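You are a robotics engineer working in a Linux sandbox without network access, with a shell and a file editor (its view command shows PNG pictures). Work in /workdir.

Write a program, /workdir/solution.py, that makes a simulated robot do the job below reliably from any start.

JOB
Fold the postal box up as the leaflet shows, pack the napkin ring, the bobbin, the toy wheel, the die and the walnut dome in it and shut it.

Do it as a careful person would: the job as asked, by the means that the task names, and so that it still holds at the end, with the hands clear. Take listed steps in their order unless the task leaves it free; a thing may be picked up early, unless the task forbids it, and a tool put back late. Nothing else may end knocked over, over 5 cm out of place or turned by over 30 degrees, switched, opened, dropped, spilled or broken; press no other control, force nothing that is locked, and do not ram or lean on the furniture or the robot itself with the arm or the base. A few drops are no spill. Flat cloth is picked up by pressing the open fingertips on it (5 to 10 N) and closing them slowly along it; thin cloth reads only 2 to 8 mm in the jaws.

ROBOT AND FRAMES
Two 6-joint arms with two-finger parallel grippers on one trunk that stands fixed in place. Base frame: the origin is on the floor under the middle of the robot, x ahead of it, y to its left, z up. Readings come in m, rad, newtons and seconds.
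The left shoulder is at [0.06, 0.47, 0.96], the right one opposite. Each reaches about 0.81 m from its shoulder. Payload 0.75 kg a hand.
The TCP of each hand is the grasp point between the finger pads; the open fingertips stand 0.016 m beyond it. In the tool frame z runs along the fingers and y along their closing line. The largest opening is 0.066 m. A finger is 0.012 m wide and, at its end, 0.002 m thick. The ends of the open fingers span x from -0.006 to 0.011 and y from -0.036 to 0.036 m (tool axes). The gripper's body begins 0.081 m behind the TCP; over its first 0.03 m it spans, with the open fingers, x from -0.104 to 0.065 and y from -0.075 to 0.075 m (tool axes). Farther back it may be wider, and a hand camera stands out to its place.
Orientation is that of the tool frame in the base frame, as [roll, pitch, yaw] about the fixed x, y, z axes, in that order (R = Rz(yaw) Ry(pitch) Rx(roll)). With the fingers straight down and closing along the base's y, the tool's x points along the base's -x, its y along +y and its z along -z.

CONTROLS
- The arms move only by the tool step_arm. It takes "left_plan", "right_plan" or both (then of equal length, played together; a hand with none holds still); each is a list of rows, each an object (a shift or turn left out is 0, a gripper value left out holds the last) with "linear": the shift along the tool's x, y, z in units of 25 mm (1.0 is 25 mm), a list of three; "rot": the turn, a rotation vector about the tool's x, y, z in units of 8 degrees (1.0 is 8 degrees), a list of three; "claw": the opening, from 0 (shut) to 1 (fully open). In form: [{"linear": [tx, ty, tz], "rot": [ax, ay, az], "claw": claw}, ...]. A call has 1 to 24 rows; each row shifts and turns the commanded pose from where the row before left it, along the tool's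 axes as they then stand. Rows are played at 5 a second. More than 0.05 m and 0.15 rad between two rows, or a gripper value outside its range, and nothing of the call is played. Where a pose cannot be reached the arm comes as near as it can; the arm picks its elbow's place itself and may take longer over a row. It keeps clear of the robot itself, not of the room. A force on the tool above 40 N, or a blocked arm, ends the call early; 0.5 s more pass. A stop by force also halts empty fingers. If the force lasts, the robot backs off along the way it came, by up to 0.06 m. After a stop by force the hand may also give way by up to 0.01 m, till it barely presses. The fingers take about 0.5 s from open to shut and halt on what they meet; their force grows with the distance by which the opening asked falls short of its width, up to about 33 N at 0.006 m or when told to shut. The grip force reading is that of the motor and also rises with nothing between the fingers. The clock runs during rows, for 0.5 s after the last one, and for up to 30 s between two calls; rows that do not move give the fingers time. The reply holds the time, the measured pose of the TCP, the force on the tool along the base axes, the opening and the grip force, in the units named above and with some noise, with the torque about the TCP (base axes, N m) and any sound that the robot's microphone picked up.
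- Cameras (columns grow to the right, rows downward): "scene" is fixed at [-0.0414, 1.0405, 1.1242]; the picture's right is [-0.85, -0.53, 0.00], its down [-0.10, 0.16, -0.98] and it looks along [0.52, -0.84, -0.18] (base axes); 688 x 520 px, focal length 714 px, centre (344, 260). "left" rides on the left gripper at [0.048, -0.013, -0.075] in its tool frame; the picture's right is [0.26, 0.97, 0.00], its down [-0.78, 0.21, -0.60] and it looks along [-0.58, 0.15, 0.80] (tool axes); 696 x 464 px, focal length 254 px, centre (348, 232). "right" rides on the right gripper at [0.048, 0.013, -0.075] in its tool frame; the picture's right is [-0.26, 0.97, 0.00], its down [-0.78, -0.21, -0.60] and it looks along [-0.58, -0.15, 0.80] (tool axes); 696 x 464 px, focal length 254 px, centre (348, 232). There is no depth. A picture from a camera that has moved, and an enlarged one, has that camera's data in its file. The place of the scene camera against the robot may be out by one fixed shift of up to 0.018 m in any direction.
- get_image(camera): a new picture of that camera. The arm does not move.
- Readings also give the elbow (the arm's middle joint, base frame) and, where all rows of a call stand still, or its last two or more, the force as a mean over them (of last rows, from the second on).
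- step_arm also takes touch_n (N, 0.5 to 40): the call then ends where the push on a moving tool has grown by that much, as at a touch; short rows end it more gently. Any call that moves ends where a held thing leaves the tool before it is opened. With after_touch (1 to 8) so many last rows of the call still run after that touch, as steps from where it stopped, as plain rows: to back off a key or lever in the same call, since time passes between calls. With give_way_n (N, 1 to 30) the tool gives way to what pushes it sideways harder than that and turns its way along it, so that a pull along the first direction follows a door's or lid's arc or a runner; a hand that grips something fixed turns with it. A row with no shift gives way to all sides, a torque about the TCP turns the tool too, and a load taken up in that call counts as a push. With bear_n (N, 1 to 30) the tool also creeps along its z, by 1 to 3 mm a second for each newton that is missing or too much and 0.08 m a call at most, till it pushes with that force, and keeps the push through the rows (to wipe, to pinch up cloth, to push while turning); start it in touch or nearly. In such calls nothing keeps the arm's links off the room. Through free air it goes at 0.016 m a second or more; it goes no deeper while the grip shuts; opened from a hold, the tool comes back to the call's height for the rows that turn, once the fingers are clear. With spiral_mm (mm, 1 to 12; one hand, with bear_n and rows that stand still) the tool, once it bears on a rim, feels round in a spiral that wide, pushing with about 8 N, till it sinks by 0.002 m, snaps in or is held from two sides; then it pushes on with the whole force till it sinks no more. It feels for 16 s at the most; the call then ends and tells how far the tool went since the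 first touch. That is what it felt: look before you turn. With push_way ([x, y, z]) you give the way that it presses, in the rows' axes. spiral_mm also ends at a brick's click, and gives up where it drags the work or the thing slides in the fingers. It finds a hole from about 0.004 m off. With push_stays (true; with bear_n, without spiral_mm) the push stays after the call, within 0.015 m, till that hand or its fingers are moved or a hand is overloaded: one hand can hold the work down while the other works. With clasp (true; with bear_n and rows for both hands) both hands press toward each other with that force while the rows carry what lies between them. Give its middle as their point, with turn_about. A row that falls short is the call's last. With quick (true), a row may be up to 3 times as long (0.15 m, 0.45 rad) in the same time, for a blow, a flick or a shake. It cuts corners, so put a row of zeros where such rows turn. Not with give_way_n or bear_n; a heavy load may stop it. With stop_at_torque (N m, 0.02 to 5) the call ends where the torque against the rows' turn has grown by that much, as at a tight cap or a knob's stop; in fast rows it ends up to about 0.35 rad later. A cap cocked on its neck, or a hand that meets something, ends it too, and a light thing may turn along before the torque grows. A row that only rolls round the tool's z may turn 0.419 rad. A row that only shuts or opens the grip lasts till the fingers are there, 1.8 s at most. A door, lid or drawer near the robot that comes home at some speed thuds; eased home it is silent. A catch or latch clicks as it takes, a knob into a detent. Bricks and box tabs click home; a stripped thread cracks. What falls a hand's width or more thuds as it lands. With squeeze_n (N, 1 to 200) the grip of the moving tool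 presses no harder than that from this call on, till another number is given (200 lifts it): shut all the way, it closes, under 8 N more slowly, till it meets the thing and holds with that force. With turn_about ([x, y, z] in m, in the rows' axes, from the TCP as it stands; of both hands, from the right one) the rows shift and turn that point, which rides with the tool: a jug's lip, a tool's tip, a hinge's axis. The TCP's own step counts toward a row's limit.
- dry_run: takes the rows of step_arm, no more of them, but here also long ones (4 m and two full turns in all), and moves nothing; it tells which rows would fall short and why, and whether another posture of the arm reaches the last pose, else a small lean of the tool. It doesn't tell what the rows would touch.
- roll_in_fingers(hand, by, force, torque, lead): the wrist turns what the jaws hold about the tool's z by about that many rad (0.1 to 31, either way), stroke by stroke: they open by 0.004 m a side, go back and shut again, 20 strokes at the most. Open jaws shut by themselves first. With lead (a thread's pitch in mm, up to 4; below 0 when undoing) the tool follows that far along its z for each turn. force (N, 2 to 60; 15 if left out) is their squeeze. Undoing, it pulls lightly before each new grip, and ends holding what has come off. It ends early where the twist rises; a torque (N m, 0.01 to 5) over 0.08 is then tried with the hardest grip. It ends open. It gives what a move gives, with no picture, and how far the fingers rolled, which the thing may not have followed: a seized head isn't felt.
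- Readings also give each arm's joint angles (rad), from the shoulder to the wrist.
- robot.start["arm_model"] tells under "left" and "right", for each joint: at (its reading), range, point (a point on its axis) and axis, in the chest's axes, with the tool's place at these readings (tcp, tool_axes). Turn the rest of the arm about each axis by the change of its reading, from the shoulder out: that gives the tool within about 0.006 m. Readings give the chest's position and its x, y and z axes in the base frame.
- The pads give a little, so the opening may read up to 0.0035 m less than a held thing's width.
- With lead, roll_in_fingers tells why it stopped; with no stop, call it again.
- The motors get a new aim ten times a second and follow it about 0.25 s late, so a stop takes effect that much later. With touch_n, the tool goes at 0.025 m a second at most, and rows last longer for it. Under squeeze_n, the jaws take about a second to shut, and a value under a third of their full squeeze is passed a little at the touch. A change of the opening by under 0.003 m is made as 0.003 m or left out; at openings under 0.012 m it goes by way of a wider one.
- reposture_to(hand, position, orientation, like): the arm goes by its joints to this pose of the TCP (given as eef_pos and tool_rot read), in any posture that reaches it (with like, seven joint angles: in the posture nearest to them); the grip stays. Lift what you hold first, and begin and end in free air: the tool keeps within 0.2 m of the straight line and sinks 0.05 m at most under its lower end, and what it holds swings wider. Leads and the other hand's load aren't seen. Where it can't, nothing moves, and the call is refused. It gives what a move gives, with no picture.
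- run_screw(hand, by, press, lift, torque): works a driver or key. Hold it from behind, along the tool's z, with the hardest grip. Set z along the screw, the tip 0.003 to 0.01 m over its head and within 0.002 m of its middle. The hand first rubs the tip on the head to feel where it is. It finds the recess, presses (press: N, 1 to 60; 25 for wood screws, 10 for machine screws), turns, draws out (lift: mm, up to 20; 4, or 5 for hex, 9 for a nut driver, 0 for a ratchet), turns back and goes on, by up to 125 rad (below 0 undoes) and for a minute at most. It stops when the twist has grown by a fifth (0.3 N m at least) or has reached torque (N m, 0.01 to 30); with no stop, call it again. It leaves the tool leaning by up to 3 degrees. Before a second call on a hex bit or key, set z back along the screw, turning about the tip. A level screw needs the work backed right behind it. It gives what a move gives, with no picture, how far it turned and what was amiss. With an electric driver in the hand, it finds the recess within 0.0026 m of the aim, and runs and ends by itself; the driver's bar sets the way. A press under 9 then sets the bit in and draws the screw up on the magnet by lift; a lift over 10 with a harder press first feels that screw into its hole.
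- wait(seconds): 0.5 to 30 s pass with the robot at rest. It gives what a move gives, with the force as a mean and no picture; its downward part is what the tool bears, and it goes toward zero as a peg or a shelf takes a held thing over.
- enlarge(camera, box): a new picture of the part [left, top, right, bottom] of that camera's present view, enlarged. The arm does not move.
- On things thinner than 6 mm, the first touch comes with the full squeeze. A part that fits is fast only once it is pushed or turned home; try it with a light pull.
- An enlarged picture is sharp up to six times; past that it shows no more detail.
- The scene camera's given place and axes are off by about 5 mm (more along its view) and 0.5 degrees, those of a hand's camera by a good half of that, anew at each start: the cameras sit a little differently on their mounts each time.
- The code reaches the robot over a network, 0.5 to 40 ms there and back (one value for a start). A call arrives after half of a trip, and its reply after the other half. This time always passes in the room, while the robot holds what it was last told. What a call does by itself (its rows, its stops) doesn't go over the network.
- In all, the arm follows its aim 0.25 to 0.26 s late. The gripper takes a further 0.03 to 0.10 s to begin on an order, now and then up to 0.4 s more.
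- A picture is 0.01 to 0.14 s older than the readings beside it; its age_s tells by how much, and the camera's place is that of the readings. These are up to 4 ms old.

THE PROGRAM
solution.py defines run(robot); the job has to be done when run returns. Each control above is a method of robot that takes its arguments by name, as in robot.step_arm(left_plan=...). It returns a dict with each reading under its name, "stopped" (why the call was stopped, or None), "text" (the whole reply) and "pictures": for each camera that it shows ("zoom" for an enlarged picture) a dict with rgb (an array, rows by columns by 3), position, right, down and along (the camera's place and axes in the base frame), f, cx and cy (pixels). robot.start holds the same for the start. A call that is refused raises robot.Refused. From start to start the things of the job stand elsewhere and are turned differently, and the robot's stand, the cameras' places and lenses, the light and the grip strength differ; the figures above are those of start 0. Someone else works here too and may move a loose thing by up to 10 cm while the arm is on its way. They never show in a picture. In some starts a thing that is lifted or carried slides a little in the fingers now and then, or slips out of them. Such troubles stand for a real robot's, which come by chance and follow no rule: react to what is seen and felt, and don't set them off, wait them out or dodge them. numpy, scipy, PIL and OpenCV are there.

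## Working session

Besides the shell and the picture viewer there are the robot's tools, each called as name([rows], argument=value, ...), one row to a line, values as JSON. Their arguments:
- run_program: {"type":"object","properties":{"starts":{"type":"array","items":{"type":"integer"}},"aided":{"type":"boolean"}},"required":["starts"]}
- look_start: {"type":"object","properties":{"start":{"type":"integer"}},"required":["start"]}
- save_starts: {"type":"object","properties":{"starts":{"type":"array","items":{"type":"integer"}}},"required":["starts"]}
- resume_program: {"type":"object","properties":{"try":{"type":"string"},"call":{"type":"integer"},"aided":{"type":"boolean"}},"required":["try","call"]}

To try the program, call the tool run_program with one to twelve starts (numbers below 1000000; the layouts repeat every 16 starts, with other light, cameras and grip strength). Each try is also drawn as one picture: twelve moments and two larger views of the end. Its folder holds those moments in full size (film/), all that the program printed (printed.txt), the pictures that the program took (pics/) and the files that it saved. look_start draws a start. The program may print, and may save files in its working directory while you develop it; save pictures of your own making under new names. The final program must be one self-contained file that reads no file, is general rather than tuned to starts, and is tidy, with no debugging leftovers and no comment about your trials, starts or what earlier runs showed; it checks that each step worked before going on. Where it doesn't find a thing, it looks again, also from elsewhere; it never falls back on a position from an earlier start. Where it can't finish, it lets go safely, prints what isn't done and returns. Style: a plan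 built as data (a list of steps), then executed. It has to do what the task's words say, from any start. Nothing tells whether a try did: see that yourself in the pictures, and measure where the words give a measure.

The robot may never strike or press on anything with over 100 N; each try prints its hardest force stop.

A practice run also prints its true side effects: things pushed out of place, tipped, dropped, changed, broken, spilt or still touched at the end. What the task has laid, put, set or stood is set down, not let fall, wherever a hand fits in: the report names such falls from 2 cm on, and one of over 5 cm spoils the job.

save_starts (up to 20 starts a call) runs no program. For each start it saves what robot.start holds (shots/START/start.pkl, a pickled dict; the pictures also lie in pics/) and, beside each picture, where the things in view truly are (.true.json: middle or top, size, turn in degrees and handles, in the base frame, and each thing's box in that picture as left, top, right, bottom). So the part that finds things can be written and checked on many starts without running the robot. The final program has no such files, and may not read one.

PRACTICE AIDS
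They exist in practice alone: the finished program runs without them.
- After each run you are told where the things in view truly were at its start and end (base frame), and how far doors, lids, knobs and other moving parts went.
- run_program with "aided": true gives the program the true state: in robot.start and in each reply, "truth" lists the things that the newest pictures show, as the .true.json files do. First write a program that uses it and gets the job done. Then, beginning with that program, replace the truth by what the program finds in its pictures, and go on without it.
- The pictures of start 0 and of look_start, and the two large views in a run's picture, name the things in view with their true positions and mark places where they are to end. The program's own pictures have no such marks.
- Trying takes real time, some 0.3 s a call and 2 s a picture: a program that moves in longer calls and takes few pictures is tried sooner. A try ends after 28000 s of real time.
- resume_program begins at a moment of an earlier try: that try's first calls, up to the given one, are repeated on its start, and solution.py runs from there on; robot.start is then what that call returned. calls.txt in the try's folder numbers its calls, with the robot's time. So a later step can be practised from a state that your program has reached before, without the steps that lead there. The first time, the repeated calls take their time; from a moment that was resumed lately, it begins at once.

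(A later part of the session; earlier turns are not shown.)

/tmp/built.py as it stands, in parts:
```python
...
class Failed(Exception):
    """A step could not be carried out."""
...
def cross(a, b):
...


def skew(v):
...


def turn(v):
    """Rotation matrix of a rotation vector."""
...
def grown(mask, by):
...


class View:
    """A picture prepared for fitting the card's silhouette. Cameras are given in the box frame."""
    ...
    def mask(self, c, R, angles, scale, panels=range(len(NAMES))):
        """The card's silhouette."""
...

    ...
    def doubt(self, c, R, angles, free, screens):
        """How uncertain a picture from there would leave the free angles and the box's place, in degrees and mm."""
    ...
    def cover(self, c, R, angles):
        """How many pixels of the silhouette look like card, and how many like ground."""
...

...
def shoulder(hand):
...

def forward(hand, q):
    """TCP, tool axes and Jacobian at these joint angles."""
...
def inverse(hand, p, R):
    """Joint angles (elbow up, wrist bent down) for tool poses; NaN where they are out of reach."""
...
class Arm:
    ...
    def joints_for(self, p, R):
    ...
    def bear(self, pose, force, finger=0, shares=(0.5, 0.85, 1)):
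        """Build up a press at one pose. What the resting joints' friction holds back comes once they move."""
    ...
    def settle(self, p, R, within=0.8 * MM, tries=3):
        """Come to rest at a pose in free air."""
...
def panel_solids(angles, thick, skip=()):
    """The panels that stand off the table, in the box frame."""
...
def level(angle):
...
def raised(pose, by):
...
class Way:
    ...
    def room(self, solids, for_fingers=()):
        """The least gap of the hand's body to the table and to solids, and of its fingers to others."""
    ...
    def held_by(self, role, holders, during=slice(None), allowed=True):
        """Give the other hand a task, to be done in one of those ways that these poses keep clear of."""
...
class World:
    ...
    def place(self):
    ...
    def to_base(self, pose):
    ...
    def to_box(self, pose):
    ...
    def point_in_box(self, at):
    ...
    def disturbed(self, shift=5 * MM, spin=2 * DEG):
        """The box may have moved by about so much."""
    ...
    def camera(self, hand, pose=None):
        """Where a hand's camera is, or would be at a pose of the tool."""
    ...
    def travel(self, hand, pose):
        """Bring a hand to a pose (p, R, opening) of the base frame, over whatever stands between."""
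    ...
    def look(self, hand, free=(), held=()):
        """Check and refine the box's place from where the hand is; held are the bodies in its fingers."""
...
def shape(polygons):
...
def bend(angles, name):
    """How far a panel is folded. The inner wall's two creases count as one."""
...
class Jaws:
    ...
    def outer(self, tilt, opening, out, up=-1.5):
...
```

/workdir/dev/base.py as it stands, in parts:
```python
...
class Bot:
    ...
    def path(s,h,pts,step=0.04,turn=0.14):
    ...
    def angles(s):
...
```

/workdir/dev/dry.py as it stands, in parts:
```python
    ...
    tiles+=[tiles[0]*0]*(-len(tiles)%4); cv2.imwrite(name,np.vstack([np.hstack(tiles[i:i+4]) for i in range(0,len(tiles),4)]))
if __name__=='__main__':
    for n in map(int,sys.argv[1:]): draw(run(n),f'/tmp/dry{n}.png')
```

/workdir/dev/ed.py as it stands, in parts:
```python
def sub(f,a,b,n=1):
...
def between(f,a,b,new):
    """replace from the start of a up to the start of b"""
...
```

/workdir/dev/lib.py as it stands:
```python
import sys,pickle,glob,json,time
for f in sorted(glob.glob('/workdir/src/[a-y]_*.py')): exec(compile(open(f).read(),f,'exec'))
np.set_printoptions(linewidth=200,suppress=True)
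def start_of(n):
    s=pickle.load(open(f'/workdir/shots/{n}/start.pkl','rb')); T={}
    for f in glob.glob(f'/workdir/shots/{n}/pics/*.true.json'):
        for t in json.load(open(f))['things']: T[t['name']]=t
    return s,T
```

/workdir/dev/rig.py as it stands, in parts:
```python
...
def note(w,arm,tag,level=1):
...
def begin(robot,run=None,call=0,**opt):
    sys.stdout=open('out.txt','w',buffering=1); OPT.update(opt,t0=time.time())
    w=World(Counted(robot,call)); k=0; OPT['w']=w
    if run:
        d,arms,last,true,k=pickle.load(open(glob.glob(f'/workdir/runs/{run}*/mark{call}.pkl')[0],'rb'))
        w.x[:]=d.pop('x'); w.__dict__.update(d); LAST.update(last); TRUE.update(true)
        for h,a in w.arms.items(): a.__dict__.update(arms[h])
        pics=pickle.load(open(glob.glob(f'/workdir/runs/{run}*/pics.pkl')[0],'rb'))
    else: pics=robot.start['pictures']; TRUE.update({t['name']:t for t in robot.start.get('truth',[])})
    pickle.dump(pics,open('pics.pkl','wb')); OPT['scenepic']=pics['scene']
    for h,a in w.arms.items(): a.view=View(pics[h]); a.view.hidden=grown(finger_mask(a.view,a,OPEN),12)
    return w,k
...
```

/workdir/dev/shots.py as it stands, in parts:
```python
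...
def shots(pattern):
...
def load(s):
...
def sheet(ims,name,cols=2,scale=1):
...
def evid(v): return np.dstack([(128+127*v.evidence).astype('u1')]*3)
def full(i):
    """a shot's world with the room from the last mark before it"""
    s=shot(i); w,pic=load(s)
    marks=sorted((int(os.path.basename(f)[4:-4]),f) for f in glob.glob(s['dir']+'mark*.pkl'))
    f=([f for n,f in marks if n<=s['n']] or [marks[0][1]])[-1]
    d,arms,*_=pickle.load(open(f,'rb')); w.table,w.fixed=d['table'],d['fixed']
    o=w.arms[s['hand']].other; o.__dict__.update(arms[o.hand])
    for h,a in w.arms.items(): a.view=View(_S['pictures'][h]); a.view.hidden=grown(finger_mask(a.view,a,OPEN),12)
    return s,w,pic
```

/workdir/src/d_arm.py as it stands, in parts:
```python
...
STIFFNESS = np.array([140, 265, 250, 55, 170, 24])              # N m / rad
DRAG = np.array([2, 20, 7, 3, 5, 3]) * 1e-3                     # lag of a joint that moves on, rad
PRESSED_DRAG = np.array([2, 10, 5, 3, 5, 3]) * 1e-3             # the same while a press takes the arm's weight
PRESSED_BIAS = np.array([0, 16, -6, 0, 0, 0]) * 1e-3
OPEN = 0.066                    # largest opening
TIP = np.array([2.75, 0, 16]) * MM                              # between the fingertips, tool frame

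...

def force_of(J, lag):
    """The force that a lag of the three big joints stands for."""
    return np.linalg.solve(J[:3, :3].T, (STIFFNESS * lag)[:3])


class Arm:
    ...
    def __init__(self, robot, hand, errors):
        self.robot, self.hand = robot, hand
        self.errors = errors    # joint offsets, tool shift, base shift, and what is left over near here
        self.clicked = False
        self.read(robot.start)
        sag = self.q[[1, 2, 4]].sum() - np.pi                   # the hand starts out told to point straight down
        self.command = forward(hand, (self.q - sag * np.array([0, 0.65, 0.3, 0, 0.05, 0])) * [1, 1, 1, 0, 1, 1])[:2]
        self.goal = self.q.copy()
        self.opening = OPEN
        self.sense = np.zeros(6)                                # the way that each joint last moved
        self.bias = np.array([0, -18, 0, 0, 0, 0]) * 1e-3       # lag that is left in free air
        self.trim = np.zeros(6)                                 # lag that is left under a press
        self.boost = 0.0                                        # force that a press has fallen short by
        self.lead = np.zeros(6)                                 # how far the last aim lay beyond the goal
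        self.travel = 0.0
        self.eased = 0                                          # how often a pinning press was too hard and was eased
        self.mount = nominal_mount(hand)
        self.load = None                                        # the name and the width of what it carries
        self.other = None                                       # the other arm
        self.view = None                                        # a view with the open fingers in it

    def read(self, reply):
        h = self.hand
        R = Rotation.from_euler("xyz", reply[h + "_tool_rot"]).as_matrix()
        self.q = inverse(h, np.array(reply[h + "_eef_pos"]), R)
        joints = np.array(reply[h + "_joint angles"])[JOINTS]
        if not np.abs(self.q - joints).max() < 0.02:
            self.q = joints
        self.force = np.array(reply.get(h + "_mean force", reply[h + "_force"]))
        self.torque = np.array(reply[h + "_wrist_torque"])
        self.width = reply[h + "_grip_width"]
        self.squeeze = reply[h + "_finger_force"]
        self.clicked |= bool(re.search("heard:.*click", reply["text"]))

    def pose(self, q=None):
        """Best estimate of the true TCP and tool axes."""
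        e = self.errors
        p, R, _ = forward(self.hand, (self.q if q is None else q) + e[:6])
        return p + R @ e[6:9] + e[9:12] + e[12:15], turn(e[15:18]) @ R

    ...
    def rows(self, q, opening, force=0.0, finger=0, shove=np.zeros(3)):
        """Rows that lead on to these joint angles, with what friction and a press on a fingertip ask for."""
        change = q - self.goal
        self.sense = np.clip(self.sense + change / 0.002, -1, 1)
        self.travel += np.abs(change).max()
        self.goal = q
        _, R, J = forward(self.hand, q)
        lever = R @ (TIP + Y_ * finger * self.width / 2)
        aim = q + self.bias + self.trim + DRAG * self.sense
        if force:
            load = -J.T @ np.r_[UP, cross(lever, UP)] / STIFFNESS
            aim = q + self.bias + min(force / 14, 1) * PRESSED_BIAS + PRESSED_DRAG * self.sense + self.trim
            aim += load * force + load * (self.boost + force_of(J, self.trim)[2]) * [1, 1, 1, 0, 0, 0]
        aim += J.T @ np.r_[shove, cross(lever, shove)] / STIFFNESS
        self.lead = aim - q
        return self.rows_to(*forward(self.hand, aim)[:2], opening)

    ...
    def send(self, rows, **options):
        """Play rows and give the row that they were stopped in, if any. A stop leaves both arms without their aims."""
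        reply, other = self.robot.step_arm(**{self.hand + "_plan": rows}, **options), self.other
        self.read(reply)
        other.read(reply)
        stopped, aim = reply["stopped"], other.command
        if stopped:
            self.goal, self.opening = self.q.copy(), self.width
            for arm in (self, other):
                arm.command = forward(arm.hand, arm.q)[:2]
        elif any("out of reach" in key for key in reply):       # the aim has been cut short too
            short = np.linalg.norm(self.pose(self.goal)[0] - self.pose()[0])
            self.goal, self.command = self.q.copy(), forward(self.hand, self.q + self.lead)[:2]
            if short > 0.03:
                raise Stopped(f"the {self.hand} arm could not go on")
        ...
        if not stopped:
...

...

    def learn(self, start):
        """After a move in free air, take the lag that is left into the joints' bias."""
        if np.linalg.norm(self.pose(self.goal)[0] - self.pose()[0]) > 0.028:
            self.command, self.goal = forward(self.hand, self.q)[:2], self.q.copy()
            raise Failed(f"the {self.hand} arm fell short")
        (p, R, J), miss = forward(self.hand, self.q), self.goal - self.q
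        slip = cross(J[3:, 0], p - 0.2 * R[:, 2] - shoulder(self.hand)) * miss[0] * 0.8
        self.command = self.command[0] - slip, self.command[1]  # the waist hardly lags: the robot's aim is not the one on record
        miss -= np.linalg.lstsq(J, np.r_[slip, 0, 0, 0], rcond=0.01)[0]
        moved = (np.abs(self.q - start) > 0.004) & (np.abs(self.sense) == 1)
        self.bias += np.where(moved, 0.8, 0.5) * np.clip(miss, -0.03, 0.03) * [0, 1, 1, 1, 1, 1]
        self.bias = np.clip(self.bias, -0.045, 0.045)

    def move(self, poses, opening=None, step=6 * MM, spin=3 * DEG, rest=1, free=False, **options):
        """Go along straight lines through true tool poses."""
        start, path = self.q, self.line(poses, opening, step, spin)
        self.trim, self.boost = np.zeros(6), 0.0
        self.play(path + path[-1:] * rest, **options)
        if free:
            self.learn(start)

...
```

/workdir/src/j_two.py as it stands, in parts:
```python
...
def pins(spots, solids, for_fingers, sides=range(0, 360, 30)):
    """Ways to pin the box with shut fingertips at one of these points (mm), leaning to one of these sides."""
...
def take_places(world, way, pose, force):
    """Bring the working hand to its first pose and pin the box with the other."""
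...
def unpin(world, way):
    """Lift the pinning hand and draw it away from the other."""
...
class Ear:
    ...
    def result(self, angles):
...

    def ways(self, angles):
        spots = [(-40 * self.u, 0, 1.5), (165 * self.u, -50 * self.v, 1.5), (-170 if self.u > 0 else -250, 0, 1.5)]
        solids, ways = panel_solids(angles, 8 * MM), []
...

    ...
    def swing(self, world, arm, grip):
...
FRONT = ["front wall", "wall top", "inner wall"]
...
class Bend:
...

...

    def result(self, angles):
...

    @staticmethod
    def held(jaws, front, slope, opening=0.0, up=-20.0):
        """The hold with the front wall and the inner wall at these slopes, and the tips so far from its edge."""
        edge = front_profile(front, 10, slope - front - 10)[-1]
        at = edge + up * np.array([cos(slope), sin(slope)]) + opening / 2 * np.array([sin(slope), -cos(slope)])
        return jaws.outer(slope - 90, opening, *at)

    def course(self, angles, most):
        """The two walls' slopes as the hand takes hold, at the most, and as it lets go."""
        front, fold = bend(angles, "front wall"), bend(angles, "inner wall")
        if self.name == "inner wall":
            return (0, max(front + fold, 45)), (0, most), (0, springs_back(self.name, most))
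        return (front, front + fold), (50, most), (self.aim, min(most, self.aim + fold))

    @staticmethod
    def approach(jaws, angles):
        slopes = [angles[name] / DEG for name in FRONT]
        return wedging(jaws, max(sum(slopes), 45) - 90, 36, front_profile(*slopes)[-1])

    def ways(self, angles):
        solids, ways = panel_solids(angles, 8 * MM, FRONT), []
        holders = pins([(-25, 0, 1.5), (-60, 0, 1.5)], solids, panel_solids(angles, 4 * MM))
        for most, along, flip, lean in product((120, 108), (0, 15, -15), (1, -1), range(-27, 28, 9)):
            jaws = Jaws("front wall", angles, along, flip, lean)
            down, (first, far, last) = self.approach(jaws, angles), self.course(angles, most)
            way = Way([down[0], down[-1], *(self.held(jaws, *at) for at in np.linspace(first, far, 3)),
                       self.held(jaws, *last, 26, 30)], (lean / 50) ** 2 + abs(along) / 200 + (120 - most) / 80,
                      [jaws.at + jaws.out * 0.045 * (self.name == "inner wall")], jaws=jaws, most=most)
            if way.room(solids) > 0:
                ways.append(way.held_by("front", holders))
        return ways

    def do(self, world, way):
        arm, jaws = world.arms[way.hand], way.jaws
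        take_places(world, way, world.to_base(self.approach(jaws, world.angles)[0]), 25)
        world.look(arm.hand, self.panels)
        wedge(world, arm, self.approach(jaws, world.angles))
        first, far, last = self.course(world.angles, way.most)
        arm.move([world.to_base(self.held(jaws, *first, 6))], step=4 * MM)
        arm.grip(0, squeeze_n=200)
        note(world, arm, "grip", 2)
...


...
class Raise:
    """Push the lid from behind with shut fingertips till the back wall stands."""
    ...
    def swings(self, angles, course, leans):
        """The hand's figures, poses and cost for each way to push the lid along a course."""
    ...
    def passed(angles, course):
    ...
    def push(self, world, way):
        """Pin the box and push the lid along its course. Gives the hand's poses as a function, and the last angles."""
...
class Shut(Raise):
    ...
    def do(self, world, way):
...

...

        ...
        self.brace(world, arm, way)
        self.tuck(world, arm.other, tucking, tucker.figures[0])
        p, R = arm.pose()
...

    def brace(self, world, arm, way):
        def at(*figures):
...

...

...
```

```bash
cd /workdir; python dev/lg.py 099_start5 560 965 l | grep -E "swing" | cut -c1-175 | tail -32; grep -nE "STOP|CLIP" runs/099_start5/out.txt | cut -c1-120 | head -8
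```

```text
580 l swing 19 q [ 0.73  0.58  1.23  0.18  0.98 -0.04] miss [ -1 -21   3   8  -8  -2] aim-q [  1  -2  -3  12 -16  -6] s [ 1  1 -1  1 -1 -1] b [ 0 -2  1] F [-5  4  0]
581 l swing 7 q [ 0.91  0.85  1.06  0.24  0.79 -0.05] miss [ -1 -25   8   8  -8   2] aim-q [  1  -7   2  12 -16  -3] s [ 1  1 -1  1 -1 -1] b [ 0 -2  1] F [-4  6  1]
601 l swing 19 q [ 0.85  0.82  0.64  0.38  1.34 -1.85] miss [-4 -6 12  8 -9 -2] aim-q [ -6 -10   0  19  -3  -7] s [-1  1 -1  1  1 -1] b [  0 -24  -4] F [-6  6 -2]
602 l swing 7 q [ 0.82  0.94  0.61  0.44  1.38 -2.03] miss [  2  -2  26   4 -12   4] aim-q [ 0 -6 14 15 -6 -1] s [-1  1 -1  1  1 -1] b [  0 -24  -4] F [ 2 -2  2]
604 l swing 20 q [ 0.77  0.81  1.18  1.17  0.73 -0.76] miss [  0  -5  -6  15  10 -11] aim-q [ -2 -52  19  28  -5 -10] s [-1 -1  1  1 -1  1] b [  0 -27  18] F [ 6 -5 -1]
605 l swing 6 q [ 0.76  0.92  1.22  1.22  0.7  -0.72] miss [  2   3 -16   0  18  -4] aim-q [ 0 -4  9 13  2 -3] s [-1  1  1  1 -1  1] b [  0 -27  18] F [ 1 -1  1]
655 l swing 6 q [ 1.32  0.83  0.85 -0.42  1.12  0.89] miss [  1  15  -3  -3 -10   8] aim-q [  3 -27 -10   2   5   4] s [ 1 -1 -1 -1  1  1] b [  0 -22   0] F [ 1  0 -3]
657 l swing 19 q [ 0.46 -0.01  1.53 -0.14  1.5   0.29] miss [ 14  19 -11 -31  11  14] aim-q [ 12 -10  -9 -22  19  11] s [-1 -1  1  1  1 -1] b [ 0 -9 -5] F [ 4 -2  2]
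658 l swing 9 q [-0.02 -0.46  1.88 -0.01  1.7  -0.05] miss [ 39  18 -12 -34  11  40] aim-q [ 37 -11  -9 -24  19  37] s [-1 -1  1  1  1 -1] b [ 0 -9 -5] F [4 0 2]
826 l swing 19 q [0.77 0.8  1.07 0.2  0.82 2.34] miss [ -8 -32  50  15 -23  -9] aim-q [ -6  -6  28   0 -17   0] s [ 1  1 -1  1 -1  1] b [  0   6 -15] F [-4  3  0]
827 l swing 6 q [0.86 0.96 0.96 0.23 0.73 2.62] miss [ -7 -44  73  14 -35 -16] aim-q [ -5 -18  52   0 -29  -8] s [ 1  1 -1  1 -1  1] b [  0   6 -15] F [-4  6  2]
851 l swing 20 q [0.78 0.84 0.87 0.16 0.96 1.11] miss [ 5 -6  8 -8  2  6] aim-q [  7 -13  40 -17 -21   8] s [ 1  1 -1 -1  1 -1] b [  0 -27  39] F [-5  4  0]
852 l swing 5 q [0.78 0.98 0.82 0.14 0.98 1.06] miss [ 2 -9 32 -2 -7  3] aim-q [  4 -16  63 -10 -29   5] s [ 1  1 -1 -1  1 -1] b [  0 -27  39] F [-1  1  0]
869 l swing 19 q [-0.01 -0.47  1.92 -0.02  1.67 -0.04] miss [ 37  27 -44 -20  42  30] aim-q [ 35 -27   8 -33  20  31] s [-1 -1  1 -1  1 -1] b [  0 -34  45] F [ 4 -1  2]
870 l swing 1 q [-0.01 -0.47  1.92 -0.02  1.67 -0.04] miss [ 37  28 -46 -20  42  30] aim-q [ 35 -26   6 -33  20  31] s [-1 -1  1 -1  1 -1] b [  0 -34  45] F [ 4 -1  2]
962 l swing 19 q [0.75 0.92 0.8  0.41 1.14 0.46] miss [ -7 -51  82  25 -33 -25] aim-q [ -5 -42  96   2 -42 -20] s [ 1  1 -1  1 -1  1] b [  0 -11  21] F [-7  7 -1]
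963 l swing 4 q [0.79 0.99 0.73 0.42 1.12 0.5 ] miss [ -6 -60 102  35 -46 -34] aim-q [ -4 -51 116  12 -54 -28] s [ 1  1 -1  1 -1  1] b [  0 -11  21] F [-6  7  0]
172:   STOP 333 stopped in row 6 (right hand): the force on the tool passed its limit at 40 N (the readings are from aft
245:   STOP 496 stopped in row 3 (right hand): the held thing left the tool; the commanded pose is now the measured one
316:   STOP 632 stopped in row 18 (left hand): the held thing left the tool; the commanded pose is now the measured one
317:   STOP 634 stopped in row 2 (left hand): the held thing left the tool; the commanded pose is now the measured one
320:   STOP 643 stopped in row 1 (left hand): the held thing left the tool; the commanded pose is now the measured one
526:   STOP 1026 stopped in row 4 (right hand): the force on the tool passed its limit at 43 N (the readings are from af
537:   STOP 1052 stopped in row 4 (right hand): the force on the tool passed its limit at 40 N (the readings are from af
560:   STOP 1111 stopped in row 4 (right hand): the force on the tool passed its limit at 40 N (the readings are from af
```

```bash
cd /workdir; ls runs/099_start3 | grep -v -E "^p0|^mark" | head -20; sed -n 3,8p runs/099_start3/calls.txt | cut -c1-250; sed -n 30,90p src/a_math.py
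```

```text
calls.txt
film
film.png
log.pkl
out.txt
pics
pics.pkl
printed.txt
shots.pkl
solution.py
3 7.3 s get_image
4 11.2 s step_arm
5 11.2 s get_image
6 13.4 s step_arm
7 13.5 s get_image
8 17.5 s step_arm


class Moved(Failed):
    """Something is not where it was last seen, so the step has to be planned anew."""

    weight = 0.25


def cross(a, b):
    return np.array([a[1] * b[2] - a[2] * b[1], a[2] * b[0] - a[0] * b[2], a[0] * b[1] - a[1] * b[0]])


def skew(v):
    return np.array([[0, -v[2], v[1]], [v[2], 0, -v[0]], [-v[1], v[0], 0]])


def turn(v):
    """Rotation matrix of a rotation vector."""
    angle = np.sqrt(v[0] ** 2 + v[1] ** 2 + v[2] ** 2)
    if angle < 1e-12:
        return np.eye(3)
    k = skew(np.asarray(v) / angle)
    return np.eye(3) + np.sin(angle) * k + (1 - np.cos(angle)) * k @ k


def turn_of(R):
    """Rotation vector of a rotation matrix."""
    return Rotation.from_matrix(R).as_rotvec()


def unit(v):
    v = np.asarray(v, float)
    return v / np.linalg.norm(v)


def wrap(a):
    return (a + np.pi) % (2 * np.pi) - np.pi


def axes(z, y):
    """Tool orientation with the fingers along z, closing as nearly along y as can be."""
    z = unit(z)
    y = unit(y - z * (y @ z))
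    return np.column_stack([cross(y, z), y, z])


def inside(poly, pts):
    """Which of the 2D points lie in the polygon."""
    a, b = poly[None], np.roll(poly, -1, 0)[None]
    x, y = pts[:, 0, None], pts[:, 1, None]
    dy = b[..., 1] - a[..., 1]
    at = a[..., 0] + (y - a[..., 1]) * (b[..., 0] - a[..., 0]) / np.where(dy == 0, 1, dy)
    return (((a[..., 1] > y) != (b[..., 1] > y)) & (x < at)).sum(1) % 2 == 1


def remembered(store, arrays, work):
    """The result of some work, done only once for the same arrays."""
    key = hash(b"".join(np.asarray(array).tobytes() for array in arrays))
    if key not in store:
        store[key] = work()
    return store[key]
```

```bash
cd /workdir; cat > dev/lagfit.py <<'E'
from lib import *
def stretches(run):
    """free rests of each arm, with the command freed of learn's shifts, split at stops"""
    L=pickle.load(open(f'/workdir/runs/{run}/log.pkl','rb')); out={}
    for h in HANDS:
        idx=[i for i,e in enumerate(L) if e['h']==h]; total=np.zeros(3); seg=0; rows=[]; last=-1; q0=None
        for i,j in zip(idx,idx[1:]+[None]):
            e=L[i]; stops=sum(bool(x['r'].get('stopped')) for x in L[last+1:i+1]); seg+=stops; last=i
            q=inverse(h,np.array(e['r'][h+'_eef_pos']),Rotation.from_euler('xyz',e['r'][h+'_tool_rot']).as_matrix())
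            if j is not None and (L[j]['bias']!=e['bias']).any() and np.isfinite(e['aim']).all() and not e['r'].get('stopped'):
                p,R,_=forward(h,e['aim'])
                rows.append(dict(n=e['n'],seg=seg,p=p+total,R=R,q=q,sense=e['sense'],miss=e['goal']-q,by=e['by'],moved=np.abs(q-q0) if q0 is not None else q*0+1))
                p,R,J=forward(h,q); total=total+cross(J[3:,0],p-0.2*R[:,2]-shoulder(h))*(e['goal']-q)[0]*0.8
            q0=q
        out[h]=rows
    return out
def twist(h,q):
    """joint changes per twist (shift, turn about the shoulder) of the command"""
    p,R,J=forward(h,q); A=np.eye(6); A[:3,3:]=-skew(p-shoulder(h)); return np.linalg.solve(J,A)
def feats(r):
    q=r['q']; a=q[1]; b=q[1]+q[2]
    return np.array([1,np.sin(a+0.2),np.sin(b),np.sin(b+q[4])])
if __name__=='__main__':
    D={(run,h):rows for run in sys.argv[1:] for h,rows in stretches(run).items()}
    for (run,h),rows in D.items():
        segs=sorted({r['seg'] for r in rows}); A=[];y=[]
        for r in rows:
            lag=inverse(h,r['p'],r['R'])-r['q']; M=np.zeros((6,6*len(segs)+6+4+6)); k=segs.index(r['seg'])
            M[:,6*k:6*k+6]=-twist(h,r['q']); o=6*len(segs); M[:,o:o+6]=np.diag(r['sense']); f=feats(r)
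            M[1,o+6]=f[1];M[1,o+7]=f[2];M[2,o+8]=f[2]; M[4,o+9]=f[3]; M[:,o+10:]=np.eye(6)
            A.append(M);y.append(lag)
        W=np.tile(1/np.array([1.5,6,4,2,3,2.]),len(rows)); A=np.vstack(A);y=np.concatenate(y)*1e3; w=W.copy()
        for _ in range(5):
            x=np.linalg.lstsq(np.vstack([A*w[:,None],np.eye(A.shape[1])*0.05]),np.r_[y*w,np.zeros(A.shape[1])],rcond=None)[0]; res=y-A@x; w=W/np.sqrt(1+(res*W/2)**2)
        print(run[4:],h[0],len(rows),'drag',x[o:o+6].round(1),'grav',x[o+6:o+10].round(),'const',x[o+10:].round(),'res',res.reshape(-1,6).std(0).round(1),'T',x[:min(o,12)].round())
E
cd dev; python lagfit.py 099_start{1,3,4,5,6,7}
```

```text
start1 l 79 drag [ 1.8 21.3  4.5  1.5  2.7  1.4] grav [-26.   4.  -8. -10.] const [  0. -11.   2.   1.   2.   0.] res [1.6 4.  6.2 3.4 4.2 3.5] T [ -2.  -1.   2.  -9.  13.   2.  -2.   0.  -2. -25. -13.  -2.]
start1 r 178 drag [ 1.4 17.6  5.3  2.4  3.4  2.9] grav [-16.   1.  -8.   0.] const [ -1. -11.  -1.  -2.   1.  -1.] res [2.3 3.8 5.9 4.3 4.6 5.4] T [  2.   0.   1.   3.  -6.  -0.   2.  -2.  -0.   7. -19.   2.]
start3 l 80 drag [ 2.4 20.8  6.1  3.1  4.   3.7] grav [-27.   1.  -4.   6.] const [-0. -5. -0. -1. -2. -1.] res [2.6 4.1 6.2 3.3 4.2 4.4] T [  2.   1.  -0.  -6.  -4.  -1.   1.   3.  -0. -20. -15.   0.]
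start3 r 177 drag [ 1.3 20.7  7.1  1.9  2.3  1.6] grav [-19.   7.  -7.  -5.] const [ -1. -16.  -1.   2.   1.  -1.] res [2.6 5.2 7.2 4.4 5.  5.1] T [-1. -0.  1.  7. -6. -2.  1. -5.  1. 18. -8.  3.]
start4 l 66 drag [ 2.  19.1  6.3  1.4  3.   2.1] grav [-23.   3. -11.   7.] const [-0. -7.  6.  1. -1.  2.] res [2.2 5.  7.9 3.1 5.1 3.8] T [  1.  -0.  -0.  -6.  -4.   1.   0.   2.   0. -12.  -8.  -1.]
start4 r 115 drag [ 1.7 20.7  4.3  2.6  1.5  3.9] grav [-22.  -5.   2.  -7.] const [-1. -3. -9. -4.  0.  2.] res [2.4 3.9 6.8 3.7 4.8 5. ] T [  1.  -1.   0.   0.  -8.  -0.   1.  -1.  -0.  12. -15.   1.]
 ** On entry to DLASCL parameter number  4 had an illegal value
 ** On entry to DLASCL parameter number  4 had an illegal valueTraceback (most recent call last):
  File "/workdir/dev/lagfit.py", line 34, in <module>
    x=np.linalg.lstsq(np.vstack([A*w[:,None],np.eye(A.shape[1])*0.05]),np.r_[y*w,np.zeros(A.shape[1])],rcond=None)[0]; res=y-A@x; w=W/np.sqrt(1+(res*W/2)**2)
      ~~~~~~~~~~~~~~~^^^^^^^^^^^^^^^^^^^^^^^^^^^^^^^^^^^^^^^^^^^^^^^^^^^^^^^^^^^^^^^^^^^^^^^^^^^^^^^^^^^^^^^^^^^^^
    x, resids, rank, s = _umath_linalg.lstsq(a, b, rcond,
                         ~~~~~~~~~~~~~~~~~~~^^^^^^^^^^^^^
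                                             signature=signature)
                                             ^^^^^^^^^^^^^^^^^^^^
    raise LinAlgError("SVD did not converge in Linear Least Squares")
numpy.linalg.LinAlgError: SVD did not converge in Linear Least Squares
```

```bash
cd /workdir/dev; cat > lagkf.py <<'E'
from lagfit import *
D={(run,h):[r for r in rows if np.isfinite(inverse(h,r['p'],r['R'])-r['q']).all()] for run in [f'099_start{k}' for k in (1,3,4,5,6,7)] for h,rows in stretches(run).items()}
def sag(q): return np.array([0,-8-22*np.sin(q[1]+0.2),-5,0,0,0])*1e-3
def sim(drag=DRAG,slack=(1.2,5,6,3.5,4,4),noise=(1.5,3,3,2.5,2.5,2.5),span=1.0,walk=0.3,per=0.15,still=2):
    slack=np.array(slack)*1e-3; noise=np.array(noise)*1e-3; out=[]
    for (run,h),rows in D.items():
        x=np.zeros(12); P=np.diag(np.r_[np.zeros(6),slack**2]); seg=-1; q0=rows[0]['q']
        for r in rows:
            H=np.c_[-twist(h,r['q']),np.eye(6)]; fresh=r['seg']!=seg
            if fresh: seg=r['seg']; P[:6]=P[:,:6]=0; P[:6,:6]=np.diag([.004]*3+[.015]*3)**2; x[:6]=0
            keep=np.exp(-np.abs(r['q']-q0).max()/span-per); q0=r['q']; F=np.r_[np.ones(6),[keep]*6]
            x*=F; P=P*np.outer(F,F)+np.diag(np.r_[[(walk*.3e-3)**2]*3,[(walk*1e-3)**2]*3,slack**2*(1-keep**2)])
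            z=inverse(h,r['p'],r['R'])-r['q']-np.array(drag)*r['sense']-sag(r['q'])-H@x
            moved=(r['moved']>0.004)&(np.abs(r['sense'])==1)
            K=P@H.T@np.linalg.inv(H@P@H.T+np.diag((noise*np.where(moved,1,still))**2)); x=x+K@np.clip(z,-.03,.03); P=P-K@H@P
            J=forward(h,r['q'])[2]
            if not fresh: out.append((r['by']=='swing',np.linalg.norm(J[:3]@z)/MM,np.linalg.norm(J[:3]@r['miss'])/MM,np.linalg.norm(J[3:]@z)/DEG,np.linalg.norm(J[3:]@r['miss'])/DEG))
    o=np.array(out); s=o[:,0]>0
    return ' | '.join(f"{np.percentile(o[m,k],[50,90,99]).round(1)}" for m in (s,~s) for k in (1,3)),' | '.join(f"{np.percentile(o[m,k],[50,90,99]).round(1)}" for m in (s,~s) for k in (2,4))
print('old',sim()[1]); print('new',sim()[0])
for k,v in [('span',0.3),('span',3),('per',0.5),('per',0.03),('walk',0),('walk',1),('still',1),('drag',np.array([1.7,20,5.5,2.2,3,2.5])*1e-3),('noise',(1.5,2,2,2,2,2)),('noise',(2,5,6,4,4,4)),('slack',(.5,5,6,2,2,2))]: print(k,v,sim(**{k:v})[0])
E
python lagkf.py
```

```text
old [ 3.4  7.9 12.4] | [0.6 1.4 2.3] | [ 1.8  4.2 10.6] | [0.4 0.7 1.7]
new [1.9 4.  6.9] | [0.3 0.6 1.1] | [ 1.6  3.5 10.3] | [0.3 0.6 1. ]
span 0.3 [1.9 3.9 6.6] | [0.3 0.6 1.1] | [ 1.6  3.5 10.4] | [0.3 0.5 0.9]
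span 3 [1.9 4.  6.7] | [0.4 0.6 1.1] | [1.7 3.5 9. ] | [0.3 0.6 1. ]
per 0.5 [1.9 3.9 6.7] | [0.3 0.6 1.1] | [1.6 3.6 9.9] | [0.3 0.5 1. ]
per 0.03 [1.9 4.  6.8] | [0.3 0.6 1. ] | [ 1.7  3.5 10.4] | [0.3 0.6 1.1]
walk 0 [2.  3.9 7.3] | [0.3 0.6 1.1] | [ 1.7  3.5 10.4] | [0.3 0.6 0.9]
walk 1 [2.  4.  6.8] | [0.3 0.6 1.1] | [1.6 3.5 9.9] | [0.3 0.6 0.9]
still 1 [1.9 3.9 6.7] | [0.3 0.6 1.1] | [ 1.6  3.5 10.7] | [0.3 0.6 1. ]
drag [0.0017 0.02   0.0055 0.0022 0.003  0.0025] [1.9 3.9 6.3] | [0.3 0.6 1. ] | [ 1.6  3.3 10.2] | [0.3 0.5 1. ]
noise (1.5, 2, 2, 2, 2, 2) [1.9 4.  6.8] | [0.3 0.6 1.1] | [ 1.7  3.5 10.4] | [0.3 0.6 1.1]
noise (2, 5, 6, 4, 4, 4) [1.9 4.  6.8] | [0.3 0.6 1.1] | [ 1.6  3.7 10.2] | [0.3 0.6 0.9]
slack (0.5, 5, 6, 2, 2, 2) [1.9 4.1 6.9] | [0.3 0.6 1.1] | [ 1.7  3.4 10. ] | [0.3 0.5 0.9]
```

```bash
cd /workdir; python - <<'E'
import sys; sys.path.insert(0,'/workdir/dev')
from ed import *
f='src/d_arm.py'
sub(f,'''PRESSED_BIAS = np.array([0, 16, -6, 0, 0, 0]) * 1e-3
''','''PRESSED_BIAS = np.array([0, 16, -6, 0, 0, 0]) * 1e-3
SLACK = np.array([1.2, 5, 6, 3.5, 4, 4]) * 1e-3                 # how much the lag differs from place to place
''')
sub(f,'DRAG = np.array([2, 20, 7, 3, 5, 3]) * 1e-3                     #','DRAG = np.array([2, 20, 6, 2.5, 3.5, 2.5]) * 1e-3               #')
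sub(f,'''def force_of(J, lag):''','''def sag(q):
    """The lag that the arm's own weight causes."""
    return np.array([0, -8 - 22 * np.sin(q[1] + 0.2), -5, 0, 0, 0]) * 1e-3


def force_of(J, lag):''')
between(f,'        sag = self.q[[1, 2, 4]]','        self.goal = self.q.copy()','''        self.doubt = np.diag(np.r_[np.zeros(6), SLACK ** 2])    # covariance of the command's shift and turn, and the bias
        self.guess_command(sag(self.q) / 2)
''')
sub(f,'self.bias = np.array([0, -18, 0, 0, 0, 0]) * 1e-3       # lag that is left in free air','self.bias = np.zeros(6)                                 # lag that is left in free air near here')
sub(f,'''    def pose(self, q=None):''','''    def guess_command(self, lead):
        """Rows count from the robot's commanded pose, which is not told. It lies about so far beyond the joints."""
        self.command = forward(self.hand, self.q + lead)[:2]
        self.doubt[:6] = self.doubt[:, :6] = 0
        self.doubt[:6, :6] = np.diag([4 * MM] * 3 + [0.015] * 3) ** 2

    def forget(self, share):
        """The bias holds less well, the farther the arm goes."""
        keep = np.r_[np.ones(6), np.full(6, np.exp(-share))]
        self.bias = self.bias * keep[6:]
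        self.doubt = self.doubt * np.outer(keep, keep) + np.diag(np.r_[SLACK, SLACK] ** 2 * (1 - keep ** 2))

    def pose(self, q=None):''')
sub(f,'''        self.goal = q
        _, R, J''','''        self.forget(np.abs(change).max())
        self.goal = q
        _, R, J''')
sub(f,'aim = q + self.bias + self.trim + DRAG * self.sense','aim = q + sag(q) + self.bias + self.trim + DRAG * self.sense')
sub(f,'aim = q + self.bias + min(force / 14, 1) * PRESSED_BIAS + PRESSED_DRAG * self.sense + self.trim','aim += min(force / 14, 1) * PRESSED_BIAS + (PRESSED_DRAG - DRAG) * self.sense')
sub(f,'                arm.command = forward(arm.hand, arm.q)[:2]','                arm.guess_command(sag(arm.q) / 2)')
sub(f,'            self.goal, self.command = self.q.copy(), forward(self.hand, self.q + self.lead)[:2]','''            self.goal = self.q.copy()
            self.guess_command(self.lead)''')
between(f,'    def learn(self, start):','    def move(self, poses','''    def learn(self, start):
        """After a move in free air, share the miss out between the bias and the command that is on record."""
        if np.linalg.norm(self.pose(self.goal)[0] - self.pose()[0]) > 0.028:
            self.goal = self.q.copy()
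            self.guess_command(self.lead)
            raise Failed(f"the {self.hand} arm fell short")
        (p, _, J), centre, lever = forward(self.hand, self.q), shoulder(self.hand), np.eye(6)
        lever[:3, 3:] = -skew(p - centre)
        H = np.c_[-np.linalg.lstsq(J, lever, rcond=0.01)[0], np.eye(6)]
        moved = (np.abs(self.q - start) > 0.004) & (np.abs(self.sense) == 1)
        noise = np.array([1.5, 3, 3, 2.5, 2.5, 2.5]) * np.where(moved, 1e-3, 2e-3)
        gain = self.doubt @ H.T @ np.linalg.inv(H @ self.doubt @ H.T + np.diag(noise ** 2))
        shift, spin, bias = np.split(gain @ np.clip(self.goal - self.q, -0.03, 0.03), [3, 6])
        self.command = centre + shift + turn(spin) @ (self.command[0] - centre), turn(spin) @ self.command[1]
        self.doubt = self.doubt - gain @ H @ self.doubt + np.diag([0.1 * MM] * 3 + [3e-4] * 3 + [0] * 6) ** 2
        self.bias = self.bias + bias
        self.forget(0.1)

''')
E
cat dev/ed.py; grep -n "\.bias\|\.command" src/*.py | grep -v d_arm; sed -n '/def __init__/,/def read/p' src/d_arm.py; cat src/e_space.py | sed -n 1,154p
```

```text
def sub(f,a,b,n=1):
    f='/workdir/'+f; s=open(f).read(); assert s.count(a)>=1,(f,a); open(f,'w').write(s.replace(a,b) if n==0 else s.replace(a,b,n))
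def between(f,a,b,new):
    """replace from the start of a up to the start of b"""
    f='/workdir/'+f; s=open(f).read(); i=s.index(a); j=s.index(b,i+1) if b else len(s); open(f,'w').write(s[:i]+new+s[j:])
    def __init__(self, robot, hand, errors):
        self.robot, self.hand = robot, hand
        self.errors = errors    # joint offsets, tool shift, base shift, and what is left over near here
        self.clicked = False
        self.read(robot.start)
        self.doubt = np.diag(np.r_[np.zeros(6), SLACK ** 2])    # covariance of the command's shift and turn, and the bias
        self.guess_command(sag(self.q) / 2)
        self.goal = self.q.copy()
        self.opening = OPEN
        self.sense = np.zeros(6)                                # the way that each joint last moved
        self.bias = np.zeros(6)                                 # lag that is left in free air near here
        self.trim = np.zeros(6)                                 # lag that is left under a press
        self.boost = 0.0                                        # force that a press has fallen short by
        self.lead = np.zeros(6)                                 # how far the last aim lay beyond the goal
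        self.travel = 0.0
        self.eased = 0                                          # how often a pinning press was too hard and was eased
        self.mount = nominal_mount(hand)
        self.load = None                                        # the name and the width of what it carries
        self.other = None                                       # the other arm
        self.view = None                                        # a view with the open fingers in it

    def read(self, reply):


# ---------------------------------------------------------------- room for the arms
# A solid is (centre, axes, half sizes, radius of its upright corners).

HAND_BLOCKS = [((-20, 20), (-75, 75), (88, 125)),               # x, y and distance from the fingertips, mm: rail,
               ((20, 65), (-25, 25), (88, 125)),                # hand camera,
               ((-75, -20), (-35, 35), (100, 130)),             # bracket,
               ((-120, -75), (-30, 30), (110, 155)),            # its end
               ((-35, 35), (-35, 35), (125, 216))]              # and wrist


def block(low, high, R=np.eye(3), origin=np.zeros(3), corner=0.0):
    low, high = np.array(low, float), np.array(high, float)
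    return origin + R @ (low + high) / 2, R, np.abs(high - low) / 2, corner


def hand_points(step):
    grids = [np.meshgrid(*[np.linspace(a, b, int(np.ceil((b - a) / step)) + 1) for a, b in spans])
             for spans in HAND_BLOCKS]
    return (np.vstack([np.stack(g, -1).reshape(-1, 3) for g in grids]) * [1, 1, -1] + [0, 0, 16]) * MM


def finger_points(finger, heights):
    """Points round a shut finger (1 or -1 along the tool's y) at so many mm from its tip."""
    return np.array([(x, finger * y, 16 - h) for h in heights
                     for x in (max(-21, -2 - 0.36 * h), 2.7, min(18, 7.6 + 0.2 * h))
                     for y in (0.1 * h + 0.01, min(25, 2.7 + 0.43 * h))]) * MM


BODY, CORNERS = hand_points(22), hand_points(76)
FINGERS = np.vstack([finger_points(finger, range(0, 89, 8)) for finger in (1, -1)])
FINGER_CORNERS = [72 * s + 6 * h + k for s in (0, 1) for h in (0, 2, 4, 6, 8, 11) for k in (1, 5)]
ROBOT = [block((-0.3, -0.61, 0.78), (0.183, 0.61, 0.846))]
ROBOT += [block((-0.03, y - 0.09, 0.84), (0.15, y + 0.09, 0.93), corner=0.09) for y in (0.47, -0.47)]


def placed(pts, p, R):
    """Points of the tool frame at each of many tool poses."""
    return p[..., None, :] + pts @ np.swapaxes(R, -1, -2)


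def fingers_at(p, R, opening):
    return placed(FINGERS + np.sign(FINGERS) * Y_ * np.asarray(opening)[..., None, None] / 2, p, R)


def distance(pts, solids):
    """How far each point is from the nearest solid; below 0 inside one."""
    flat = np.ascontiguousarray(pts.reshape(-1, 3).T, "f4")
    least = np.ones(flat.shape[1], "f4")
    for centre, R, half, corner in solids:
        edge = np.float32(half - [corner, corner, 0])[:, None]
        x, y, z = np.abs(np.float32(R.T) @ flat - np.float32(centre @ R)[:, None]) - edge
        across = np.maximum(x, y)
        if corner:
            across = np.hypot(np.maximum(x, 0), np.maximum(y, 0)) + np.minimum(across, 0) - corner
        least = np.minimum(least, np.maximum(across, z))
    return least.reshape(pts.shape[:-1])


def hand_solids(p, R, opening):
    fingers = ((-21, 18), (-opening / MM / 2 - 22, opening / MM / 2 + 22), (30, 88))
    tips = ((-12, 13), (-opening / MM / 2 - 12, opening / MM / 2 + 12), (0, 30))
    return [block(*((np.array(spans).T * [1, 1, -1] + [0, 0, 16]) * MM), R, p)
            for spans in [*HAND_BLOCKS, fingers, tips]]


def panel_solids(angles, thick, skip=()):
    """The panels that stand off the table, in the box frame."""
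    solids = []
    for name, (R, t) in panel_frames(angles).items():
        poly = PANELS[name]["poly"]
        if name not in skip and (poly @ R[2, :2] + t[2]).max() > 6 * MM:
            solids.append(block((*poly.min(0), -thick), (*poly.max(0), thick), R, t))
    return solids


def link_points(hand, q, p, R):
    """Points along the middle of the forearm and the upper arm."""
    waist, lift = q[..., 0] * (-1 if hand == "left" else 1), q[..., 1]
    out = 0.06 * np.cos(lift) + 0.3 * np.sin(lift)
    elbow = np.stack([out * np.cos(waist), out * np.sin(waist), 0.3 * np.cos(lift) - 0.06 * np.sin(lift)], -1)
    wrist = p - 0.2 * R[..., 2] - shoulder(hand)
    pts = [elbow + (wrist - elbow) * t for t in np.linspace(0, 1, 7)] + [elbow * 0.8, elbow * 0.6]
    return shoulder(hand) + np.stack(pts, -2)


def lifted(q, lift):
    """A posture changed by as much of a lift as keeps the wrist clear of the waist's axis."""
    for share in (1, 0.75, 0.5, 0.25, 0):
        _, upper, elbow, *_ = higher = q + share * lift
        if 0.06 * np.cos(upper) + 0.3 * (np.sin(upper) + np.sin(upper + elbow)) > 0.15:
            break
    return higher


def joint_margin(q):
    """How far a run of postures stays from the joints' ends and from where the arm is straight, rad."""
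    low, high = np.array([-2.9, -1.6, 0.42, -2.9, 0.22, -2.95]), np.array([2.9, 1.15, 2.9, 2.9, 2.1, 2.95])
    margin = (np.minimum(q - low, high - q) * [1, 2, 1, 1, 1, 1]).min((-1, -2))
    leap = np.abs(np.diff(q, axis=-2)).max((-1, -2), initial=0)
    return np.where(leap < 2.2, np.nan_to_num(margin, nan=-1), -1)


def tool_at(at, along, closing, finger=0, opening=0.0):
    """The pose (p, R, opening) that puts a fingertip, or the point between the tips, at a place."""
    R = axes(np.array(along, float), np.array(closing, float))
    return np.array(at, float) - R @ (TIP + Y_ * finger * opening / 2), R, opening


def level(angle):
    return np.array([np.cos(angle), np.sin(angle), 0.0])


def leaning(angle, towards):
    """The direction of the fingers when the hand leans by an angle towards a level direction."""
    return -UP * np.cos(angle) - towards * np.sin(angle)


def raised(pose, by):
    return (pose[0] + UP * by, *pose[1:])


class Way:
    """One way to do a step: the poses that the hand passes (box frame), its cost and its own figures."""

    def __init__(self, poses, cost, support=(), **figures):
        self.cost = cost
        self.support = np.array(support, float).reshape(-1, 3)  # points that need the table under them
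        self.p, self.R, self.opening = (np.array(part) for part in zip(*poses))
        self.role = None                                        # which hand it is for: "left", "front" and so on
        self.helpers = []                                       # for each task of the other hand: its ways, and which suit
        self.body = placed(BODY, self.p, self.R)
        self.fingers = fingers_at(self.p, self.R, self.opening)
        self.outline = np.vstack([*placed(CORNERS, self.p, self.R), *self.fingers[:, FINGER_CORNERS]])
        self.last = np.vstack([self.body[-1, ::3], self.fingers[-1, FINGER_CORNERS]])
        self.__dict__.update(figures)

    def pose(self, k):
        return self.p[k], self.R[k], self.opening[k]

    def room(self, solids, for_fingers=()):
        """The least gap of the hand's body to the table and to solids, and of its fingers to others."""
        return min(self.body[..., 2].min() - 8 * MM, distance(self.body, solids).min(),
                   distance(self.fingers, for_fingers).min())

    def held_by(self, role, holders, during=slice(None), allowed=True):
        """Give the other hand a task, to be done in one of those ways that these poses keep clear of."""
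        mine = [solid for k in np.arange(len(self.p))[during] for solid in hand_solids(*self.pose(k))]
        theirs = np.array([holder.last for holder in holders])
        near = cKDTree(self.p[during] - 0.1 * self.R[during, :, 2]).query(theirs[:, ::4])[0].min(1) < 0.19
        near[near] = distance(theirs[near], mine).min(1, initial=1) < 12 * MM
        self.role, self.helpers = role, [*self.helpers, (holders, np.flatnonzero(~near & allowed))]
        return self
```

```bash
cd /workdir; python - <<'E'
import sys; sys.path.insert(0,'/workdir/dev')
from ed import *
f='src/j_two.py'
between(f,'''    @staticmethod
    def course(angles):
        rising''','''    @staticmethod
    def bracing''','''    @staticmethod
    def laid(angles):
        """Whether the lid has been laid over before. Pushed again, it would bring its wings down behind the ears."""
        return bend(angles, "lid") > 27

    def course(self, angles):
        rising = Raise.course(angles)
        if self.laid(angles):
            return rising * [1, 0] + [0, bend(angles, "lid")]
        return np.vstack([rising, np.linspace(rising[-1], (88, 48), 8)[1:]])

''')
between(f,'''    def ways(self, angles):
        course, solids, ways = self.course(angles), panel_solids(self.result''','''        self.tuck(world, arm.other''','''    @staticmethod
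    def landing(slope, off=0.0):
        """The figures for tucking with which the hand stands upright over the lid."""
        return slope, 30, off, slope + 0.6, np.interp(slope, (22, 45), (52, 66))

    def ways(self, angles):
        course, solids, ways = self.course(angles), panel_solids(self.result(angles), 6 * MM), []
        holders = pins([(83.2, v, 44.5) for v in (0, 35, -35)], self.passed(angles, course),
                       panel_solids(angles, 4 * MM, FRONT + NAMES[1:7]))
        first = self.landing(92 - course[-1, 1] if self.laid(angles) else 22, 4)
        tuckers = [Way([raised(self.tucking(*hand, *first), 0.04),
                        *(self.tucking(*hand, *at) for at in ((17, -5), (9, -5), (0, -5, 0, -6, 66), (17, 29)))],
                       (hand[1] / 55) ** 2, [(0.08, 0, 0)], figures=hand)
                   for hand in product((1, -1), range(-30, 31, 10))]
        for (hand, poses, cost), flip in product(self.swings(angles, course, (32,)), (1, -1)):
            n, brace = len(poses), (flip, hand[1] * 0.7)
            poses = [*poses, self.pose(*self.LEVEL[-1], *hand), self.bracing(*brace, 15, 50), self.bracing(*brace)]
            if self.laid(angles):
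                n, poses = 3, [self.bracing(*brace, 35, 50), self.bracing(*brace, 35), poses[-1]]
            way = Way(poses, cost, [(-0.14, 0, 0), (0.08, 0, 0)], figures=hand, brace=brace)
            if way.room(solids) > 0:
                ways.append(way.held_by("back", holders, slice(n)).held_by("back", tuckers, slice(min(n, len(poses) - 1), None)))
        return ways

    def do(self, world, way):
        arm, (holder, tucker), laid = world.arms[way.hand], way.holders, self.laid(world.angles)

        def tucking(*figures):
            return world.to_base(self.tucking(*tucker.figures, *figures))

        if laid:
            take_places(world, way, world.to_base(way.pose(0)), 22)
            self.brace(world, arm, way, 35)
            unpin(world, holder)
        else:
            at, _ = self.push(world, way)
            unpin(world, holder)
            arm.move([at(step) for step in self.LEVEL], step=6 * MM)
            note(world, arm, "level", 2)
        world.angles = {**world.angles, "back wall": 88 * DEG, "lid": world.angles["lid"] if laid else 70 * DEG}
        world.disturbed(3 * MM, DEG)
        slope = 92 - bend(world.angles, "lid")
        world.travel(tucker.hand, raised(tucking(*self.landing(slope, 4)), 0.04))
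        world.look(tucker.hand, ["lid", "lid flap"])
        arm.other.move([raised(tucking(*self.landing(slope, 4)), 0.01)], step=10 * MM, free=True)
        arm.other.move([*(tucking(*self.landing(s)) for s in np.linspace(slope, 22, 5)), tucking(17, 29)], step=6 * MM)
        note(world, arm.other, "on lid", 2)
        world.angles["lid"] = 75 * DEG
        if not laid:
            (p, R), forwards = arm.pose(arm.goal), level(world.place[2])
            arm.move([(p + UP * 0.015 - forwards * 0.008, R), (p + UP * 0.03 - forwards * 0.07, R)], step=12 * MM)
            arm.swing(arm.joints_for(*world.to_base(self.bracing(*way.brace, 15, 50))[:2]), 0.056)
            self.brace(world, arm, way, 12)
''')
between(f,'''    def brace(self, world, arm, way):''','''    @staticmethod
    def tuck(''','''    def brace(self, world, arm, way, behind):
        def at(*figures):
            return world.to_base(self.bracing(*way.brace, *figures))

        arm.move([at(behind, 7)], step=10 * MM, free=True)
        arm.settle(*at(behind - 10, 6)[:2], tries=1)
        arm.move([at(2, 6), at()], step=3 * MM, rest=0)
        arm.bear(at(), 24, -way.brace[0])
        note(world, arm, "braced", 2)
        world.shift(world.place + level(world.place[2]) * (world.point_in_box(arm.tip(way.brace[0]))[0] + 0.0895))

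''')
f='dev/rig.py'
sub(f,"        for h,a in w.arms.items(): a.__dict__.update(arms[h])\n","""        for h,a in w.arms.items():
            a.__dict__.update(arms[h])
            if 'doubt' not in arms[h]: a.bias=np.zeros(6); a.doubt[:6,:6]*=2
""")
E
grep -E "MARK" runs/099_start5/out.txt | tail -3; grep -n "" runs/099_start5/out.txt | sed -n '/MARK 200/,+12p' | cut -c1-200; python - <<'E'
import sys; sys.path.insert(0,'/workdir/dev')
from shots import *
ims=[]
for i in ['098.2:897']+[s['id'] for s in shots('099_start5') if 200<s['n']<225 and s['tag']=='look'][-1:]:
    s,w,pic=full(i); v=View(pic); c,R=w.to_box(w.camera(s['hand'])); print(i,v.cover(c,R,w.angles))
    m=v.mask(c,R,w.angles,1); im=pic['rgb'].copy(); im[(grown(m,1)>m)]=(255,255,0); ims+=[im,evid(v)]
sheet(ims,'/tmp/a.png',2,0.7)
E
```

```text
MARK 928 1821s 1234s  [26] pack the die
MARK 943 1855s 1251s  [27] pack the walnut dome
MARK 959 1890s 1270s  [28] shut the lid
121:MARK 200 408s 366s  [6] turn the right front ear in
122:  route from [0.097 0.392] 43 -> [0.189 0.345] 44 left cost 0.00 score 0.82 {'grip': [-1, 0]} 
123:  203 spot napkin ring 0.93 moved [ 2.2 -1.5] err [1.  1.4] {'bob': 16.8, 'wal': 15.7, 'toy': 17.4, 'die': 15.1, 'nap': 2.3}
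124: 206 took napkin ring: r tips [244.2 97.3 6.1] [225.2 60.9 6.1] lag [-1.7 1.4 1. ] F [-1. -0. 2.] w 41.0/0.0 sq 19
125: 212 left napkin ring: r tips [ 102.6 -130.4 67.1] [ 53.9 -119.3 67.4] lag [ 1.5 -1.3 1.7] F [-1. 0. -2.] w 50.0/50.0 sq 0
126:  route from [0.097 0.392] 43 -> [0.189 0.345] 44 left cost 0.00 score 0.82 {'grip': [-1, 0]} 
127:  route from [0.097 0.392] 43 -> [0.189 0.345] 44 left cost 0.00 score 0.82 {'grip': [-1, 0]} 
128:   T 214 {napkin ring: (0.487, -0.251, 0.754, 0)}
129:  214 look r n 54 good 1.00 dx [0.5 0.3 0.4] err [ 5.  -1.7] -0.3 
130: 220 drag: r tips [34.5 21.5 0.7] [-20.5 21.7 1.2] lag [2.9 3.9 0.6] F [-11. -6. 20.] w 55.0/56.0 sq 0
131: 221 drag: r tips [82.9 51.2 0.9] [26.6 50.2 1. ] lag [0.3 0.2 0.6] F [-11. -5. 14.] w 56.3/56.0 sq 1
132:   T 224 {box: (0.367, -0.114, 45.0, 0)}
133:  doubt 0.9  224 look r n 208 good 1.00 dx [9.1 0.7 0.2] err [ 4.7 -1. ] -0.5 
098.2:897 (np.float32(4066.6538), np.float32(1950.177))
099.5:214 (np.float32(145874.86), np.float32(515.49084))
```

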